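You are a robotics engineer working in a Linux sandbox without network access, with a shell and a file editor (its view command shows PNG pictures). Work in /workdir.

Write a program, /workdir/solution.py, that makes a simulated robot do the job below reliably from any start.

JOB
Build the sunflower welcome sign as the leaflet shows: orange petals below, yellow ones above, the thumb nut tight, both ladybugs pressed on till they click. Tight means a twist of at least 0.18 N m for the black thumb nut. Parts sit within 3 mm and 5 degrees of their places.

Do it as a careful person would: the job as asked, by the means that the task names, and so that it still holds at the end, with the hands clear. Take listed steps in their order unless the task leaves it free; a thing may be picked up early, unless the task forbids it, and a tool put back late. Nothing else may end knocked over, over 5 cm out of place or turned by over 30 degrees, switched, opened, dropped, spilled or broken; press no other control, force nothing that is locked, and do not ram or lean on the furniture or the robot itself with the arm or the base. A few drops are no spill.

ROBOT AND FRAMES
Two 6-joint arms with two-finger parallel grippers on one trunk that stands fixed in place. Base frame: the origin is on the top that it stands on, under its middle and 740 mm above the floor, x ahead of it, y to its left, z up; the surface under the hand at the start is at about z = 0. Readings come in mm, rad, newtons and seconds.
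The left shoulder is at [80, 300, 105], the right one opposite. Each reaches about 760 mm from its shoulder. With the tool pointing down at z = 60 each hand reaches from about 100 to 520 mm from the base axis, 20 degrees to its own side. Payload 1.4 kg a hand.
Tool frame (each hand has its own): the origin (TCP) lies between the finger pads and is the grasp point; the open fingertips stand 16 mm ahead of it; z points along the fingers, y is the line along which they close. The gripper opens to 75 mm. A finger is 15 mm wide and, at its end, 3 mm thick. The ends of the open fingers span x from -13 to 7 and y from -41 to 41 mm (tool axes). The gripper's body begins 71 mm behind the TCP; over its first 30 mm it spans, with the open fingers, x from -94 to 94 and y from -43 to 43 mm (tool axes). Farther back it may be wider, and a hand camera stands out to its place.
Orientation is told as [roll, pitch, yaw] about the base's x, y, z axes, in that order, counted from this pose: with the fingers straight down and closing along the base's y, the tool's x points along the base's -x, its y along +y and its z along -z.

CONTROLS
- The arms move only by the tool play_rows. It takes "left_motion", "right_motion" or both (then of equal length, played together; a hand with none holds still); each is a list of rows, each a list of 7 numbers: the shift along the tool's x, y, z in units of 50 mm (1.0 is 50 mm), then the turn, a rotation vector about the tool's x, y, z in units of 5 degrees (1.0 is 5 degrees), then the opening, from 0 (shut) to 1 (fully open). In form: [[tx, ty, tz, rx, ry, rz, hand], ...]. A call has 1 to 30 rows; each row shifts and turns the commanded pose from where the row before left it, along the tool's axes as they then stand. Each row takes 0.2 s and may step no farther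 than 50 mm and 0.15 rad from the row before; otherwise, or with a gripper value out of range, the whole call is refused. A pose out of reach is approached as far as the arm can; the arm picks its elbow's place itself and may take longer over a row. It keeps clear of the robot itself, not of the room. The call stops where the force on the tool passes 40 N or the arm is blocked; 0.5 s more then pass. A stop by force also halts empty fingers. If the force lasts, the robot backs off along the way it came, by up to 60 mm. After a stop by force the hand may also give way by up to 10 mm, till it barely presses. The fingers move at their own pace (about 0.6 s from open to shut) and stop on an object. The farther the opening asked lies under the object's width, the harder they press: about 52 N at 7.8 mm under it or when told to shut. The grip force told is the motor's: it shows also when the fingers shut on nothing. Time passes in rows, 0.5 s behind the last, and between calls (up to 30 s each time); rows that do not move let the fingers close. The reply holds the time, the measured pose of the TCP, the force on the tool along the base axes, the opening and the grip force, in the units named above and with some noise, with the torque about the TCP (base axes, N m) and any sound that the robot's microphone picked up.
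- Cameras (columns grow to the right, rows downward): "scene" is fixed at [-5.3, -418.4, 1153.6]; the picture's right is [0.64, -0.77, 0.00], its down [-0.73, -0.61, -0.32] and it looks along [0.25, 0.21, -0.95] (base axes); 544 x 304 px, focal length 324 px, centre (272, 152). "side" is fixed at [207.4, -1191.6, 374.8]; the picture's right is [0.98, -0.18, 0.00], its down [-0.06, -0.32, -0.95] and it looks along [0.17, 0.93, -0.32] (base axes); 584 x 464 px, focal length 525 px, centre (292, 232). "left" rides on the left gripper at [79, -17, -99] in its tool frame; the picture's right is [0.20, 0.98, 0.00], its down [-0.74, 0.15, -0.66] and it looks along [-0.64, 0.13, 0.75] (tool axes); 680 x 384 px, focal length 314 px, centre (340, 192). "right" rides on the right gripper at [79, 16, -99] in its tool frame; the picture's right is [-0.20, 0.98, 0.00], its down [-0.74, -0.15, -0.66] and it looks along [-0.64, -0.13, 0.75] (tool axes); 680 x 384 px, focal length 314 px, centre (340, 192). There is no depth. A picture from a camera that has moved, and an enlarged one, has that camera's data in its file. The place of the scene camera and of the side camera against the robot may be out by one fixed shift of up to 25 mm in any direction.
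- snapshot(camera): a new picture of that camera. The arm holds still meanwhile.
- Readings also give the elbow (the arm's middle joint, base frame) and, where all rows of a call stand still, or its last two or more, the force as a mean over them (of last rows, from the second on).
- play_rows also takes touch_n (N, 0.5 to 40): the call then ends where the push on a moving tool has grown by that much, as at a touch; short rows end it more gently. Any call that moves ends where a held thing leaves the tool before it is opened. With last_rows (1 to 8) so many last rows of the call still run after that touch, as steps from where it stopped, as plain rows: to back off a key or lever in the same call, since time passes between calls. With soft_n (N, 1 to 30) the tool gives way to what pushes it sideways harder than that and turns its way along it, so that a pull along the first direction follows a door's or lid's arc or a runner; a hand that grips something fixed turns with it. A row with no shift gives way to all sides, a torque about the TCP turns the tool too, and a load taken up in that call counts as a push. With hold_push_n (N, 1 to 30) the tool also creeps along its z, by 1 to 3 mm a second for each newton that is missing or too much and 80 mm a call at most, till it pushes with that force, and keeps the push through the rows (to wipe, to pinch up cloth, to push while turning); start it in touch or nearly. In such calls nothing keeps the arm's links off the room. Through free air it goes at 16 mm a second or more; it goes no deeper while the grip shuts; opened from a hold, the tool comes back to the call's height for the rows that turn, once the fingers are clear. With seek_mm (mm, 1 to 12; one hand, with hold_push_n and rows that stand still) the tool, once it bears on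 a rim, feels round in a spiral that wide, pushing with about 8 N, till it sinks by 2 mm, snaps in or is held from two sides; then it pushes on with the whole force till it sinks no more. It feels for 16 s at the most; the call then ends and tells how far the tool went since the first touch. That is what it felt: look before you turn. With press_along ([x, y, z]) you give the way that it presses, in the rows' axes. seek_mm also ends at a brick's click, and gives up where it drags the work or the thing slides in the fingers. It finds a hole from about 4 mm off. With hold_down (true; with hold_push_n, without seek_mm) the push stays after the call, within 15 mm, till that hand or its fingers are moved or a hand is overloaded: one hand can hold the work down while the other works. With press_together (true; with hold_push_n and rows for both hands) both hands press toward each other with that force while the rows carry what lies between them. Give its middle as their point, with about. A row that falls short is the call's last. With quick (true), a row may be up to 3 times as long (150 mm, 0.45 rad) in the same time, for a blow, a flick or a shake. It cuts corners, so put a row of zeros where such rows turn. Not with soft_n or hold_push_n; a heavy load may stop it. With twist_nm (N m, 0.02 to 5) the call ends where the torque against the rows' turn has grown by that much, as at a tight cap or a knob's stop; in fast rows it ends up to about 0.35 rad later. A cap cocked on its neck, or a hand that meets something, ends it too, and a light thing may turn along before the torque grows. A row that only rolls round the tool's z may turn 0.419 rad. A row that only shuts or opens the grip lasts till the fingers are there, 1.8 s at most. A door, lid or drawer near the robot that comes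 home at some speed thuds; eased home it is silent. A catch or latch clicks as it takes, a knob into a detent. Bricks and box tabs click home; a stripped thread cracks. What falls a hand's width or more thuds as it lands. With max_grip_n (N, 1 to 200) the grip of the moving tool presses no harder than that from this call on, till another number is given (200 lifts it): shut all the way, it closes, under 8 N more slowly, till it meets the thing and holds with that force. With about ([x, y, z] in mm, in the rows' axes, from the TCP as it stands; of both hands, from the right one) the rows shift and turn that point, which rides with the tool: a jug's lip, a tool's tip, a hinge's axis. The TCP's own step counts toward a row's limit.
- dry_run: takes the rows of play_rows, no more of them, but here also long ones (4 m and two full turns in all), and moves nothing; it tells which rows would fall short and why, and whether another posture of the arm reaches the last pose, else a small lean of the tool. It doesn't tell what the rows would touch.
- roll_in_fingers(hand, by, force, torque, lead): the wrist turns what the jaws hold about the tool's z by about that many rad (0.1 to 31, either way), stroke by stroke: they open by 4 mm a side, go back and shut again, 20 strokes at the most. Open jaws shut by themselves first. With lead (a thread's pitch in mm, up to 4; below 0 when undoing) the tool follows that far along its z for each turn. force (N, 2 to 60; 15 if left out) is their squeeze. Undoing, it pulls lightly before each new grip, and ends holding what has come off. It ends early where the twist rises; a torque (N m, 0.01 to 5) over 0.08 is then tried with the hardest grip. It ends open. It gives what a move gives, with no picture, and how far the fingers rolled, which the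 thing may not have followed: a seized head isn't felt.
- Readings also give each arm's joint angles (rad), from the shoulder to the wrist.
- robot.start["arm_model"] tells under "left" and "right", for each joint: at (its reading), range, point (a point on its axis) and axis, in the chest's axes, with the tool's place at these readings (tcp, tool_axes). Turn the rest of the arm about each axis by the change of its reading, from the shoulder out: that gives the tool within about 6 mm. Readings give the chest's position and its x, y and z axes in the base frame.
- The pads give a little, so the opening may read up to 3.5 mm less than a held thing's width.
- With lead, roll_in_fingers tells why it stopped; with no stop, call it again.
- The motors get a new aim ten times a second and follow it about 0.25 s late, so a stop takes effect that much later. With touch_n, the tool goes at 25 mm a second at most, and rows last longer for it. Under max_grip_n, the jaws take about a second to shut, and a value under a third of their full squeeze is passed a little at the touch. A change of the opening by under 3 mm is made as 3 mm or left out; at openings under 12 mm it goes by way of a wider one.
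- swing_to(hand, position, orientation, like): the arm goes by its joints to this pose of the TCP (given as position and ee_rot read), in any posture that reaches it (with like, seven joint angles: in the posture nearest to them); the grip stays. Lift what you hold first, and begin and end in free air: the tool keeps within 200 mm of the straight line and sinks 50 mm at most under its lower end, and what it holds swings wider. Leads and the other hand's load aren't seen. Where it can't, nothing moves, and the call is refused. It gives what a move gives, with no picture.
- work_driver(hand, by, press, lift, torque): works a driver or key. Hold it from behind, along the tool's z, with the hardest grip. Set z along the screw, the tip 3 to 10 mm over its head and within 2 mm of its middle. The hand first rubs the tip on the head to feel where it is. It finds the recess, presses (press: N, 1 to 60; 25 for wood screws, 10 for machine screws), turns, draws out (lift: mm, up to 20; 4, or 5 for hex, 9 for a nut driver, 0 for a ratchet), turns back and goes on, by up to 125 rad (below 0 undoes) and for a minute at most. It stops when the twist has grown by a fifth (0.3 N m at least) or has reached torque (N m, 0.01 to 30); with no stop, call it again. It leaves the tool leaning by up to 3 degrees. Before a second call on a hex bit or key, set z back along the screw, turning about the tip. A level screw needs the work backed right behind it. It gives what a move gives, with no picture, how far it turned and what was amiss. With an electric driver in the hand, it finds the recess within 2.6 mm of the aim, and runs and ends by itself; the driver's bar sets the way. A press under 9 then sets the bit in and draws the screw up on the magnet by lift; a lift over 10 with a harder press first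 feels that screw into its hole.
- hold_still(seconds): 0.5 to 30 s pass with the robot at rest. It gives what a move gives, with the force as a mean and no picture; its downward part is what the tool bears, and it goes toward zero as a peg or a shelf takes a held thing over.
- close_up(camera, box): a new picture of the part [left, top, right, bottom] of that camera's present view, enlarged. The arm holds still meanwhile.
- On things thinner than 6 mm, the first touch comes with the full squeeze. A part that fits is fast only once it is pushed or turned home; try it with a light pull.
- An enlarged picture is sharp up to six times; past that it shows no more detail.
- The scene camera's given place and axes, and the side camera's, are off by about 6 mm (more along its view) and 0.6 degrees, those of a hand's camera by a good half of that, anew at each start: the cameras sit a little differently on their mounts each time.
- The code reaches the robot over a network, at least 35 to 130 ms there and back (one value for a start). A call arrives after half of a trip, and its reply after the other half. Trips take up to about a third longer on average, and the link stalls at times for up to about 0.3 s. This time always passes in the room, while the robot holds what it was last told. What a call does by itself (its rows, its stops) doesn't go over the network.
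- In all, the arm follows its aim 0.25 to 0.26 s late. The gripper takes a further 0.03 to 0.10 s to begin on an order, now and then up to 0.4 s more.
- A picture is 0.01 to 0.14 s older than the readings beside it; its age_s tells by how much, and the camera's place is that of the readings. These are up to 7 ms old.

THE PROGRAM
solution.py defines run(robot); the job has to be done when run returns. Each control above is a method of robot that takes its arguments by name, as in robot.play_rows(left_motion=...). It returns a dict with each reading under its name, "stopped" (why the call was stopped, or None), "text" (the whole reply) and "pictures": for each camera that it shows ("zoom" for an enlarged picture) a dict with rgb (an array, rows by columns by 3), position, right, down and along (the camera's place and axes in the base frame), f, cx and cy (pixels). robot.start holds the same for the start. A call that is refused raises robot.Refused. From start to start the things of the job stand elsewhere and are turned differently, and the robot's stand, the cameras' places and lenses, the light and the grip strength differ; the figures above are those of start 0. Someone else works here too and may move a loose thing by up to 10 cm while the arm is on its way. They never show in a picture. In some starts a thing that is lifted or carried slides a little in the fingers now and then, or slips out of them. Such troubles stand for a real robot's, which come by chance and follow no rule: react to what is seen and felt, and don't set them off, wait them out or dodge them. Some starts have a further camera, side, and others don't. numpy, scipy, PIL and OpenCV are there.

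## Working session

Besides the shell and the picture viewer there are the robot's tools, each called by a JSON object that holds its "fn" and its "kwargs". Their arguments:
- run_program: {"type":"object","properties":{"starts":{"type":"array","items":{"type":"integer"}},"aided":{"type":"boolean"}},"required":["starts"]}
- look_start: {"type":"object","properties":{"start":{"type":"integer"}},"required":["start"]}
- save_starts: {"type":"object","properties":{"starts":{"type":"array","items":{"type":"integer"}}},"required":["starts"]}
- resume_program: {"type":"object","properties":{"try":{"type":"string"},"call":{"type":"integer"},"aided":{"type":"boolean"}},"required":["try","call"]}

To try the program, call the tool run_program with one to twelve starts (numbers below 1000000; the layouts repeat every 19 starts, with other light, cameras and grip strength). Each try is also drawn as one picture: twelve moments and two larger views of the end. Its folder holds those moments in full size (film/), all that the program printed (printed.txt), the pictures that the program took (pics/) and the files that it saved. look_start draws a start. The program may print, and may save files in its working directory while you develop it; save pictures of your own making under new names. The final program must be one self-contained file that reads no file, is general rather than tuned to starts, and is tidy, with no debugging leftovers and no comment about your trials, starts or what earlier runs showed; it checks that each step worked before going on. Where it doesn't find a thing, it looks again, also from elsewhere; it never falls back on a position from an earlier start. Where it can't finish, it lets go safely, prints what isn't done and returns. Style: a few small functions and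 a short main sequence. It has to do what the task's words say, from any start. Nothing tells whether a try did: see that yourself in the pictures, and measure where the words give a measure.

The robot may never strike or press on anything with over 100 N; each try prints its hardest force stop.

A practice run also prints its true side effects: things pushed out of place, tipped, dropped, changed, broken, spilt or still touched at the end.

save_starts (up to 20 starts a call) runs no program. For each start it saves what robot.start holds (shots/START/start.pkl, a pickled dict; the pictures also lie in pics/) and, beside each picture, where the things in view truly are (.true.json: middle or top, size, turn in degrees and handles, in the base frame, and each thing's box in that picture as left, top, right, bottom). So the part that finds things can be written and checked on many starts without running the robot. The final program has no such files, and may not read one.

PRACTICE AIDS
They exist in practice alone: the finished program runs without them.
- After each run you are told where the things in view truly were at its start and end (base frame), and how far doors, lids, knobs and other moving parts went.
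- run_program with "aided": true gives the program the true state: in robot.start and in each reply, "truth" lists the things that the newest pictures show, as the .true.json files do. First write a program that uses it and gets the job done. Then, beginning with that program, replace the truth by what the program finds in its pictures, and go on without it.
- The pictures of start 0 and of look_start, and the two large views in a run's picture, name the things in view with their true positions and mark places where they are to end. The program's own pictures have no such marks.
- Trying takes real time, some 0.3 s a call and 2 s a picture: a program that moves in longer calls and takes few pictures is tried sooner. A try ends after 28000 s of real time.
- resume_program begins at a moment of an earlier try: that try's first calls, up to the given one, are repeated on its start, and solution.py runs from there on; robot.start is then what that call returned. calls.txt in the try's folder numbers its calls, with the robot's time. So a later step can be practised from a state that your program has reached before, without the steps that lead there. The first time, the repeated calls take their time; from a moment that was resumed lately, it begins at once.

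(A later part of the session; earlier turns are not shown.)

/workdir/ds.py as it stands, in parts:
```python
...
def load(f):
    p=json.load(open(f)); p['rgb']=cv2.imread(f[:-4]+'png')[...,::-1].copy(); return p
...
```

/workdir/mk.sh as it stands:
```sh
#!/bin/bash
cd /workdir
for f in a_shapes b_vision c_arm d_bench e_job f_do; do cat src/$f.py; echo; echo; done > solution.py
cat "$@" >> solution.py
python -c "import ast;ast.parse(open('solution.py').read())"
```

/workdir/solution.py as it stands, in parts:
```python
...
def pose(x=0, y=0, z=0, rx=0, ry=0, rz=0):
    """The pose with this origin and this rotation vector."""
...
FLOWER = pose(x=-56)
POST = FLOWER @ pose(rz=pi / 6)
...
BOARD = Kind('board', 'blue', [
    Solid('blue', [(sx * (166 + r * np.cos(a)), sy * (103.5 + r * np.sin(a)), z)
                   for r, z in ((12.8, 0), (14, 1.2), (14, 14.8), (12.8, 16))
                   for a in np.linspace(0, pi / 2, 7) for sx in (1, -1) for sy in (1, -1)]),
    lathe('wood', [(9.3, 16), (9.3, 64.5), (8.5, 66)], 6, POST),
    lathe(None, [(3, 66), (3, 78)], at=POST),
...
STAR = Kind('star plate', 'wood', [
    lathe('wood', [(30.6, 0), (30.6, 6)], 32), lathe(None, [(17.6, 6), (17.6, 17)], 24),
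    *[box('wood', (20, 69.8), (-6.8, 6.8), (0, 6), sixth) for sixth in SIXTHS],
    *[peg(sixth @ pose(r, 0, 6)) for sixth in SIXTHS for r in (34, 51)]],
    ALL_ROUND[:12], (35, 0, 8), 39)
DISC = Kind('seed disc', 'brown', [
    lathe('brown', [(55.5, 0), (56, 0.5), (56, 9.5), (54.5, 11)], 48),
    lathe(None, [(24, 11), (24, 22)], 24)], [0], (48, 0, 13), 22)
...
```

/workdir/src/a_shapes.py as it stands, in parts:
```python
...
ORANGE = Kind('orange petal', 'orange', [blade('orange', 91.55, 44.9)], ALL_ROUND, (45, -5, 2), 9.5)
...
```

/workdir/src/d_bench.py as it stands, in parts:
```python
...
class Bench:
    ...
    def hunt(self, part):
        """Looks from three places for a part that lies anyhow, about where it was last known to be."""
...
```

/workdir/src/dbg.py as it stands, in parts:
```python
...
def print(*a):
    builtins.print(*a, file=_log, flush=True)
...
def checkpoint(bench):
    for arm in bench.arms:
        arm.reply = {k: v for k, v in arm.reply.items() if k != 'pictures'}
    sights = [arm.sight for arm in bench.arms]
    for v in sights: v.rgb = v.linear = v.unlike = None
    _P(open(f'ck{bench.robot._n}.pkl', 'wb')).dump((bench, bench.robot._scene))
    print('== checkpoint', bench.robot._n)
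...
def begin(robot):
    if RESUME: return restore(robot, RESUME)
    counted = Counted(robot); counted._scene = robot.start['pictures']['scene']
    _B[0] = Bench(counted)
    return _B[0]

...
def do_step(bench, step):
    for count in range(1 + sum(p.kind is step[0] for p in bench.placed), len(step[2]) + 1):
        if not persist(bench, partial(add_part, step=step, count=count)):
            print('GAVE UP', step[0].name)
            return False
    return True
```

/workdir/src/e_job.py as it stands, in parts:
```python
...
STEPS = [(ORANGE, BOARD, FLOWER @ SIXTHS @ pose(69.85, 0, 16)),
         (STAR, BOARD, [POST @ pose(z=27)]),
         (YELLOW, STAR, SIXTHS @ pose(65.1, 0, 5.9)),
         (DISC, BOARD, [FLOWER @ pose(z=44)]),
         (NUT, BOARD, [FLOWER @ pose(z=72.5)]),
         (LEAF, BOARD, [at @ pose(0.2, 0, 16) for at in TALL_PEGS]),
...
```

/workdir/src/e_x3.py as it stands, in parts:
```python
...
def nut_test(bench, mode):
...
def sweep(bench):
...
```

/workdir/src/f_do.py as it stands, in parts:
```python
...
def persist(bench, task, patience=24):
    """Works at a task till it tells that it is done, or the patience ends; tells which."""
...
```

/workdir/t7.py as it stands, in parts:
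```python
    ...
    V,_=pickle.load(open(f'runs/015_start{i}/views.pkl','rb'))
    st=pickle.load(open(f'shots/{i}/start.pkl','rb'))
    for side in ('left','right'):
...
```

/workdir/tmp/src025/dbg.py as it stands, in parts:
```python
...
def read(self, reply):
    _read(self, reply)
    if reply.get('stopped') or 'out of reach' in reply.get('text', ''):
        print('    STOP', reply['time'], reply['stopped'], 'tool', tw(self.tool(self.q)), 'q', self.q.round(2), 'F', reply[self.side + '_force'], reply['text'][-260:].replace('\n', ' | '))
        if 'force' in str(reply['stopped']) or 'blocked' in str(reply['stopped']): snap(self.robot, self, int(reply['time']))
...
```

```bash
cd /workdir; cat > src/e_x4.py <<'E'
def run(robot):
    bench = begin(robot); CAP[0] = 260
    try:
        persist(bench, lambda b: True)
        do_step(bench, STEPS[1])
        bench.hunt(next(t for t in bench.loose if t.kind is ORANGE))
        bench.strays = []
    except TimeUp: print('TIME UP')
    print(time.process_time())
E
./mk.sh src/dbg.py src/e_x4.py; cat lg.sh
```

```text
#!/bin/bash
grep -v -e '^   fit' -e checkpoint -e '^chest' -e 'joints allow a turn.*\]$' $1/log.txt | uniq | sed -E 's/time: [0-9.]+ \| right_position.*(elbow: [^|]*\|)//; s/the commanded pose is now the measured one//; s/chest axes: \[\[[^|]*\]\]//; s/chest position: [^|]*\|//; s/ +/ /g' | cut -c1-${2:-200}
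```

{"fn": "run_program", "kwargs": {"starts": [0]}}

```text
start 0: the program crashed; ended at 0 s after 0 calls; force stops 0; side effects: none; picture: runs/026_start0/film.png
truly, at the start (base frame, mm): blue sign board middle [312.0, -262.0, 39.0], turned 2.0 degrees; orange petal middle [258.0, 19.0, 6.0], turned 0.0 degrees; orange petal middle [258.0, 82.0, 6.0], turned 1.0 degrees; orange petal middle [323.0, 195.0, 6.0], turned 144.0 degrees; orange petal middle [188.0, -70.0, 6.0], turned -1.0 degrees; orange petal middle [516.0, 3.0, 6.0], turned -141.0 degrees; orange petal middle [445.0, 115.0, 6.0], turned 34.0 degrees; star plate middle [469.0, -490.0, 8.0], turned -100.0 degrees; yellow petal middle [329.0, 340.0, 6.0], turned 11.0 degrees; yellow petal middle [194.0, 260.0, 6.0], turned 157.0 degrees; yellow petal middle [382.0, 10.0, 6.0], turned 23.0 degrees; yellow petal middle [479.0, 233.0, 6.0], turned -154.0 degrees; yellow petal middle [493.0, 315.0, 6.0], turned 6.0 degrees; yellow petal middle [651.0, 183.0, 6.0], turned -28.0 degrees; brown seed disc middle [290.0, -636.0, 11.0], turned -89.0 degrees; green wooden leaf middle [37.0, -456.0, 6.0], turned -6.0 degrees
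truly, at the end (base frame, mm): blue sign board middle [312.0, -262.0, 39.0], turned 2.0 degrees; orange petal middle [258.0, 19.0, 6.0], turned 0.0 degrees; orange petal middle [258.0, 82.0, 6.0], turned 1.0 degrees; orange petal middle [323.0, 195.0, 6.0], turned 144.0 degrees; orange petal middle [188.0, -70.0, 6.0], turned -1.0 degrees; orange petal middle [516.0, 3.0, 6.0], turned -141.0 degrees; orange petal middle [445.0, 115.0, 6.0], turned 34.0 degrees; star plate middle [469.0, -490.0, 8.0], turned -100.0 degrees; yellow petal middle [329.0, 340.0, 6.0], turned 11.0 degrees; yellow petal middle [194.0, 260.0, 6.0], turned 157.0 degrees; yellow petal middle [382.0, 10.0, 6.0], turned 23.0 degrees; yellow petal middle [479.0, 233.0, 6.0], turned -154.0 degrees; yellow petal middle [493.0, 315.0, 6.0], turned 6.0 degrees; yellow petal middle [651.0, 183.0, 6.0], turned -28.0 degrees; brown seed disc middle [290.0, -636.0, 11.0], turned -89.0 degrees; green wooden leaf middle [37.0, -456.0, 6.0], turned -6.0 degrees
Traceback (most recent call last):
  File "solution.py", line 1647, in run
    bench = begin(robot); CAP[0] = 260
  File "solution.py", line 1621, in begin
    if RESUME: return restore(robot, RESUME)
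       ^^^^^^
NameError: name 'RESUME' is not defined
```

```bash
cd /workdir; echo "RESUME = None" >> src/dbg.py; ./mk.sh src/dbg.py src/e_x4.py
```

```text
(no output)
```

{"fn": "run_program", "kwargs": {"starts": [0]}}

```text
start 0: the program ran to its end; ended at 278 s after 133 calls; force stops 0; side effects: sign star is still touched; picture: runs/027_start0/film.png
truly, at the start (base frame, mm): blue sign board middle [312.0, -262.0, 39.0], turned 2.0 degrees; orange petal middle [258.0, 19.0, 6.0], turned 0.0 degrees; orange petal middle [258.0, 82.0, 6.0], turned 1.0 degrees; orange petal middle [323.0, 195.0, 6.0], turned 144.0 degrees; orange petal middle [188.0, -70.0, 6.0], turned -1.0 degrees; orange petal middle [516.0, 3.0, 6.0], turned -141.0 degrees; orange petal middle [445.0, 115.0, 6.0], turned 34.0 degrees; star plate middle [469.0, -490.0, 8.0], turned -100.0 degrees; yellow petal middle [329.0, 340.0, 6.0], turned 11.0 degrees; yellow petal middle [194.0, 260.0, 6.0], turned 157.0 degrees; yellow petal middle [382.0, 10.0, 6.0], turned 23.0 degrees; yellow petal middle [479.0, 233.0, 6.0], turned -154.0 degrees; yellow petal middle [493.0, 315.0, 6.0], turned 6.0 degrees; yellow petal middle [651.0, 183.0, 6.0], turned -28.0 degrees; brown seed disc middle [290.0, -636.0, 11.0], turned -89.0 degrees; green wooden leaf middle [37.0, -456.0, 6.0], turned -6.0 degrees
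truly, at the end (base frame, mm): blue sign board middle [312.0, -262.0, 39.0], turned 2.0 degrees; orange petal middle [258.0, 19.0, 6.0], turned 0.0 degrees; orange petal middle [258.0, 82.0, 6.0], turned 1.0 degrees; orange petal middle [323.0, 195.0, 6.0], turned 144.0 degrees; orange petal middle [188.0, -70.0, 6.0], turned -1.0 degrees; orange petal middle [516.0, 3.0, 6.0], turned -141.0 degrees; orange petal middle [445.0, 115.0, 6.0], turned 34.0 degrees; star plate middle [256.0, -265.0, 47.0], turned -178.0 degrees; yellow petal middle [329.0, 340.0, 6.0], turned 11.0 degrees; yellow petal middle [194.0, 260.0, 6.0], turned 157.0 degrees; yellow petal middle [382.0, 10.0, 6.0], turned 23.0 degrees; yellow petal middle [479.0, 233.0, 6.0], turned -154.0 degrees; yellow petal middle [493.0, 315.0, 6.0], turned 6.0 degrees; yellow petal middle [651.0, 183.0, 6.0], turned -28.0 degrees; brown seed disc middle [290.0, -636.0, 11.0], turned -89.0 degrees; green wooden leaf middle [37.0, -456.0, 6.0], turned -6.0 degrees
```

```bash
cd /workdir; cat runs/027_start0/printed.txt | head; cut -c1-220 runs/027_start0/log.txt
```

```text
== checkpoint 2
   fit1 [ 1.6 -0.4 -0.3  0.   0.1 -0. ] gr0.94/596
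   fit2 [-1.8  1.4  3.8 -0.1  0.1  0. ] gr0.87/561
   fit3 [  0.   -0.  -19.9  -0.5  -0.2  -0. ] bo0.95/1145
   fit4 [ 0.   0.7 -0.  -0.  -0.  -0.7] [-0.3 -1.6  0.  -0.  -0.   2.3] st0.02/495 st0.01/417 st0.04/505 st0.80/602 or0.89/171 or0.94/156 or0.78/156 or0.88/172 or0.72/174 or0.68/180 ye0.88/145 ye0.76/143 ye0.98/161 ye0.9
   fit5 [ 1.9 -0.7  1.1  0.9  1.1  0.1] [-10.7  -7.2  -0.   -0.   -0.    0.2] bo0.92/1361 st0.86/390 la0.96/21
   fit6 [ 2.2  4.9 -0.9 -0.4 -0.8 -0.1] [-6.8  1.6 -0.   0.   0.   0.1] bo0.92/1067 or0.35/266 la0.93/109 th0.46/211
   fit7 [ 1.9  0.6 -0.1 -0.5  0.5  0.3] [ 1.5  1.   0.  -0.  -0.   0.1] bo0.96/1416 st0.85/550 or1.00/155
   fit8 [-0.3  0.1 -0.3 -0.1 -0.  -0.1] [ 0.4  0.1  0.  -0.  -0.  -0.1] bo0.93/1425 st0.77/542 or0.28/166 or0.99/177
   fit9 [ 4.4  3.2 -1.5  0.1 -0.7 -1.3] [ 1.2 -2.4  0.   0.   0.  -0.6] bo0.89/1078 or0.85/279 or1.00/120 ye0.90/92 la0.89/80
   fit10 [ 0.6 -1.1  1.8  0.1 -0.2 -0.5] [ 0.2 -0.8  0.   0.  -0.  -0. ] bo0.92/1295 la0.98/52
   fit11 [-0.8  0.4  0.9 -0.3  0.   0. ] [ 0.  -0.3  0.   0.   0.   0.1] bo0.92/1410 la0.99/46
   fit12 [-0.8 -2.2 -2.6  0.2 -0.2  0.3] [ 0.4 -1.   0.   0.   0.   0. ] bo0.83/1003 or0.94/127 or0.90/166 or0.89/366 or0.84/175 or1.00/155 ye0.96/159 ye0.89/166 ye0.89/81
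   fit13 [-14.1  -9.3   0.5  -0.1   0.   -0.4] bo0.99/537
   fit14 [-0.3 -0.1  0.  -0.  -0.   0. ] [-0.4  0.2  0.  -0.  -0.   0.4] se1.00/319 st0.03/446 st0.01/445 st0.64/589 or0.83/171 or0.94/156 or0.77/156 or0.88/172 or0.75/174 or0.68/180 ye0.86/145 ye0.97/161 ye0.78/143 ye0.
  BEARINGS [1, 1, 6, 6, 2, 2, 1] [ 309. -262.    0.    0.    2.] [array([-2.,  2.]), array([  2., -14.])] 58.6
== checkpoint 51
star plate right cost 1.4 [ 467. -491.   -0.    0.   50.] r 449 grip [-0.  0.  8.  0. 30.] open 46 t 58.6
   fit15 [ 0.  -0.2 -0.7  0.  -0.2  0. ] [-1.2  0.  -0.  -0.   0.  -0.1] bo0.95/599 st0.81/1074 la0.83/122
    width 34.6 grip [ 1.  0.  9.  0. 30.]
== checkpoint 61
   fit16 [-0.   0.2 -0.1 -0.1 -0.1  0.1] [-0.1 -0.1 -0.  -0.  -0.   0. ] bo0.91/506 st0.90/1233
  seat [ 252. -263.   27.    0.  -28.] grip [ 2.  1.  8.  0. 30.] 0.9 t 90.9
   fit17 [-0.5  0.2 -0.2  0.1 -0.1 -0.1] [-0.2 -0.1 -0.   0.   0.  -0. ] bo0.95/701 st0.95/1176 or0.99/164 la0.89/105 la0.96/75
   fit18 [-0.4  0.2  0.  -0.  -0.  -0.1] [-0.1 -0.1  0.  -0.   0.  -0. ] bo0.92/639 st0.96/1219 or0.96/166 la0.87/110
   fit19 [-0.1 -0.5 -0.   0.  -0.   0.1] [-0.1  0.2  0.  -0.   0.   0. ] bo0.93/653 st0.95/1225 or0.99/166 la0.91/109
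    lined [ 0.8 -0.6 43.9  0.  -0.  -0. ] 0.95 [ 0.  4.  3. -2.  1. -0.]
    down True [ 0.3  0.1 -1.5 -0.1  0.1  0. ] [-0.5, 0.9, 0.0]
   fit20 [-0.1 -0.2  0.1  0.1 -0.   0. ] [-0.1  0.   0.  -0.   0.   0. ] bo0.92/1038 st0.84/889 or0.98/166 la0.93/110
    sits 11.3 [ -0.1   0.4 -11.2  -0.2  -0.1  -0.1] 0.84 888
Trying again: the star plate may not sit right
== checkpoint 76
   fit21 [2.5 0.4 0.3 0.1 0.1 0. ] [ 0.4 -0.3  0.   0.   0.   0.1] bo0.81/1000 or0.90/228 or0.89/138 or0.96/141 or1.00/141 or0.95/49
   fit22 [-0.8 -0.1 -0.5 -0.1 -0.3 -0.1] [-0.3 -0.4  0.   0.   0.   0.1] bo0.69/934 or0.87/284 or0.88/224 ye0.77/135
   fit23 [-1.4 -0.  -1.3 -0.1 -0.2 -0.2] [ 0.4 -0.7 -0.  -0.  -0.  -0.3] bo0.80/1147
  HUNT24 star plate [ 251. -263.   16.    0.  -28.] -> [ 251. -264.   17.    0.   32.] 0.85 1490 152.0
    sits 10.7 [  0.2   1.1 -10.5   0.2  -0.1   0.2] 0.85 888
star plate right cost 1.2 [ 251. -264.   17.    0.   32.] r 194 grip [ -0.   0.   8.   0. -30.] open 46 t 152.0
   fit25 [-0.1  0.1  0.1  0.   0.   0. ] [-0.1  0.1  0.  -0.  -0.  -0. ] bo0.91/994 st0.91/839 or0.97/165 la0.90/112
    width 34.6 grip [ -0.   0.   8.   0. -30.]
== checkpoint 97
   fit26 [-0.4  0.3  0.1 -0.  -0.1  0. ] [-0.1 -0.1  0.  -0.   0.   0. ] bo0.98/662 st0.97/1216 or0.99/166 la0.89/111
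  seat [ 251. -265.   27.    0.   32.] grip [  1.  -0.   7.   0. -30.] 0.97 t 189.1
   fit27 [-0.1 -0.6  0.1 -0.  -0.   0.1] [-0.   0.2  0.  -0.   0.   0.1] bo0.95/712 st0.97/1174 or0.95/163 la0.88/105 la0.97/75
   fit28 [-0.  -0.1 -0.   0.  -0.   0. ] [ 0.  0.  0. -0.  0.  0.] bo0.92/643 st0.97/1228 or0.97/165 la0.92/108
    lined [-0.3  0.5 43.1 -0.1 -0.   0.1] 0.97 [-1. -2.  7. -1. -1. -2.]
    down True [-0.  -0.7 -1.   0.   0.2 -0.2] [0.0, -0.9, 0.5]
   fit29 [-0.  -0.1 -0.1 -0.  -0.   0. ] [-0.1  0.1  0.  -0.   0.   0. ] bo0.90/950 st0.88/880 or0.99/166 la0.90/109
    sits 11.3 [  0.3  -0.3 -11.2   0.2  -0.   -0.1] 0.88 879
Trying again: the star plate may not sit right
== checkpoint 111
   fit30 [ 0.1  0.3  1.7  0.3 -0.   0. ] [-0.4  0.2  0.   0.   0.  -0.1] bo0.79/1195 or0.96/207 or0.91/222 or0.91/223 or1.00/246 ye0.91/99
   fit31 [-0.8 -1.1 -0.5 -0.1 -0.2 -0.1] [ 0.3 -0.6 -0.   0.  -0.  -0.1] bo0.72/982 or0.93/267 la1.00/66
   fit32 [-0.7 -1.3  0.3  0.1  0.2  0.2] [ 0.3 -0.4  0.   0.   0.   0. ] bo0.80/1135 or0.85/296 la0.97/76
  HUNT33 star plate [ 252. -265.   16.    0.   32.] -> [ 252. -265.   16.    0.  151.] 0.82 1874 240.8
    sits 11.3 [  0.1  -0.1 -11.1   0.2   0.1  -0.2] 0.82 879
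star plate right cost 1.8 [ 252. -265.   16.    0.  151.] r 194 grip [  0.  -0.   8.   0. 120.] open 46 t 240.8
   fit34 [-0.   0.5  0.  -0.1  0.1  0. ] [-0.4  0.1  0.  -0.   0.  -0. ] bo0.94/1151 st0.95/665
    width 30.0 grip [  0.  -0.   9.   0. 120.]
== checkpoint 133
TIME UP
47.746915353
```

```bash
cd /workdir; python - <<'E'
import pickle
keys={}
for i in range(19):
    s=pickle.load(open(f'shots/{i}/start.pkl','rb')); keys[i]=[round(x,1) for x in s['right_position']]+[round(x,1) for x in s['left_position']]
print(keys)
s=open('src/e_x3.py').read()
a=s.index('def run(robot)')
s=s[:a].replace('RESUME = None\n','')+'''def run(robot):
    which = min(KEYS, key=lambda k: norm(np.r_[robot.start['right_position'], robot.start['left_position']] - KEYS[k]))
    bench = begin(robot); CAP[0] = 1150
    modes = {10: 0, 16: 0, 0: 1, 18: 2, 8: 2, 4: 0}
    print('start', which)
    try:
        persist(bench, lambda b: True)
        if which in modes:
            STEPS[1] = (STAR, BOARD, [POST @ pose(z=16)]); STEPS[3] = (DISC, BOARD, [FLOWER @ pose(z=33)])
            if which == 4: sweep(bench)
            for k in (1, 3, 4):
                do_step(bench, STEPS[k])
            try: nut_test(bench, modes[which])
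            except (Setback, StopIteration) as e: print('NUT TEST', repr(e))
            for k in (5, 6):
                do_step(bench, STEPS[k])
        else:
            for k in range(5):
                do_step(bench, STEPS[k])
    except TimeUp: print('TIME UP')
    checkpoint(bench)
    print(time.process_time(), [(a.bias[12:] * 1000).round() for a in bench.arms])
KEYS = '''+repr(keys)+'\n'
open('src/e_x3.py','w').write(s)
open('src/keys.py','w').write('KEYS = '+repr(keys)+'\n')
E
./mk.sh src/dbg.py src/e_x3.py; cp solution.py tmp/sol028.py
```

```text
{0: [398.4, -293.2, 121.4, 397.4, 293.9, 113.1], 1: [397.9, -294.3, 121.3, 398.1, 292.9, 113.1], 2: [397.5, -293.7, 121.7, 397.8, 292.6, 113.3], 3: [398.0, -294.6, 121.6, 397.3, 293.4, 112.7], 4: [398.7, -293.0, 121.3, 398.6, 294.0, 115.4], 5: [398.8, -294.9, 121.4, 397.0, 292.9, 112.7], 6: [398.7, -293.4, 120.9, 398.4, 292.9, 109.3], 7: [398.1, -294.1, 121.2, 398.3, 293.6, 113.3], 8: [399.0, -294.0, 121.7, 397.6, 294.2, 112.6], 9: [399.1, -294.0, 121.4, 397.7, 293.5, 105.3], 10: [398.9, -293.4, 121.3, 398.2, 293.0, 112.6], 11: [399.0, -294.0, 121.5, 398.4, 292.5, 112.8], 12: [399.0, -293.5, 121.5, 397.0, 292.5, 113.0], 13: [399.5, -293.7, 121.9, 397.8, 293.2, 105.6], 14: [397.9, -294.2, 121.7, 397.7, 293.4, 112.6], 15: [398.9, -294.5, 121.4, 397.5, 292.1, 112.3], 16: [398.2, -293.7, 121.3, 397.7, 293.4, 113.4], 17: [398.9, -293.5, 121.1, 397.4, 293.7, 112.2], 18: [398.9, -293.1, 121.7, 397.3, 293.5, 113.9]}
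```

```bash
cd /workdir; python - <<'E'
import pickle,re
keys={}
for i in range(19):
    s=pickle.load(open(f'shots/{i}/start.pkl','rb')); keys[i]=[round(float(x),1) for x in s['pictures']['scene']['position']]
print(keys)
s=open('src/e_x3.py').read()
s=s[:s.index('KEYS = {0')]+'KEYS = '+repr(keys)+'\n'
s=s.replace("np.r_[robot.start['right_position'], robot.start['left_position']]","np.array(robot.start['pictures']['scene']['position'])")
open('src/e_x3.py','w').write(s)
open('src/keys.py','w').write('KEYS = '+repr(keys)+'\n')
E
./mk.sh src/dbg.py src/e_x3.py; cp solution.py tmp/sol028.py
```

```text
{0: [-5.3, -418.4, 1153.6], 1: [399.7, -83.3, 1229.6], 2: [331.6, -409.3, 1211.6], 3: [24.7, -427.0, 1132.6], 4: [13.9, -301.3, 1208.6], 5: [19.5, -206.2, 1144.5], 6: [-93.8, -226.5, 1158.8], 7: [359.6, -299.7, 1222.8], 8: [-128.6, -569.3, 1488.9], 9: [102.3, -92.5, 1186.7], 10: [42.9, -27.2, 1146.0], 11: [16.8, -147.9, 1188.1], 12: [63.7, -221.1, 1218.3], 13: [1.9, -284.1, 1187.9], 14: [-36.9, -196.4, 1232.7], 15: [-21.7, -396.9, 1198.4], 16: [-29.3, -209.9, 1161.4], 17: [118.1, -452.3, 1485.3], 18: [-67.4, -165.2, 1135.0]}
```

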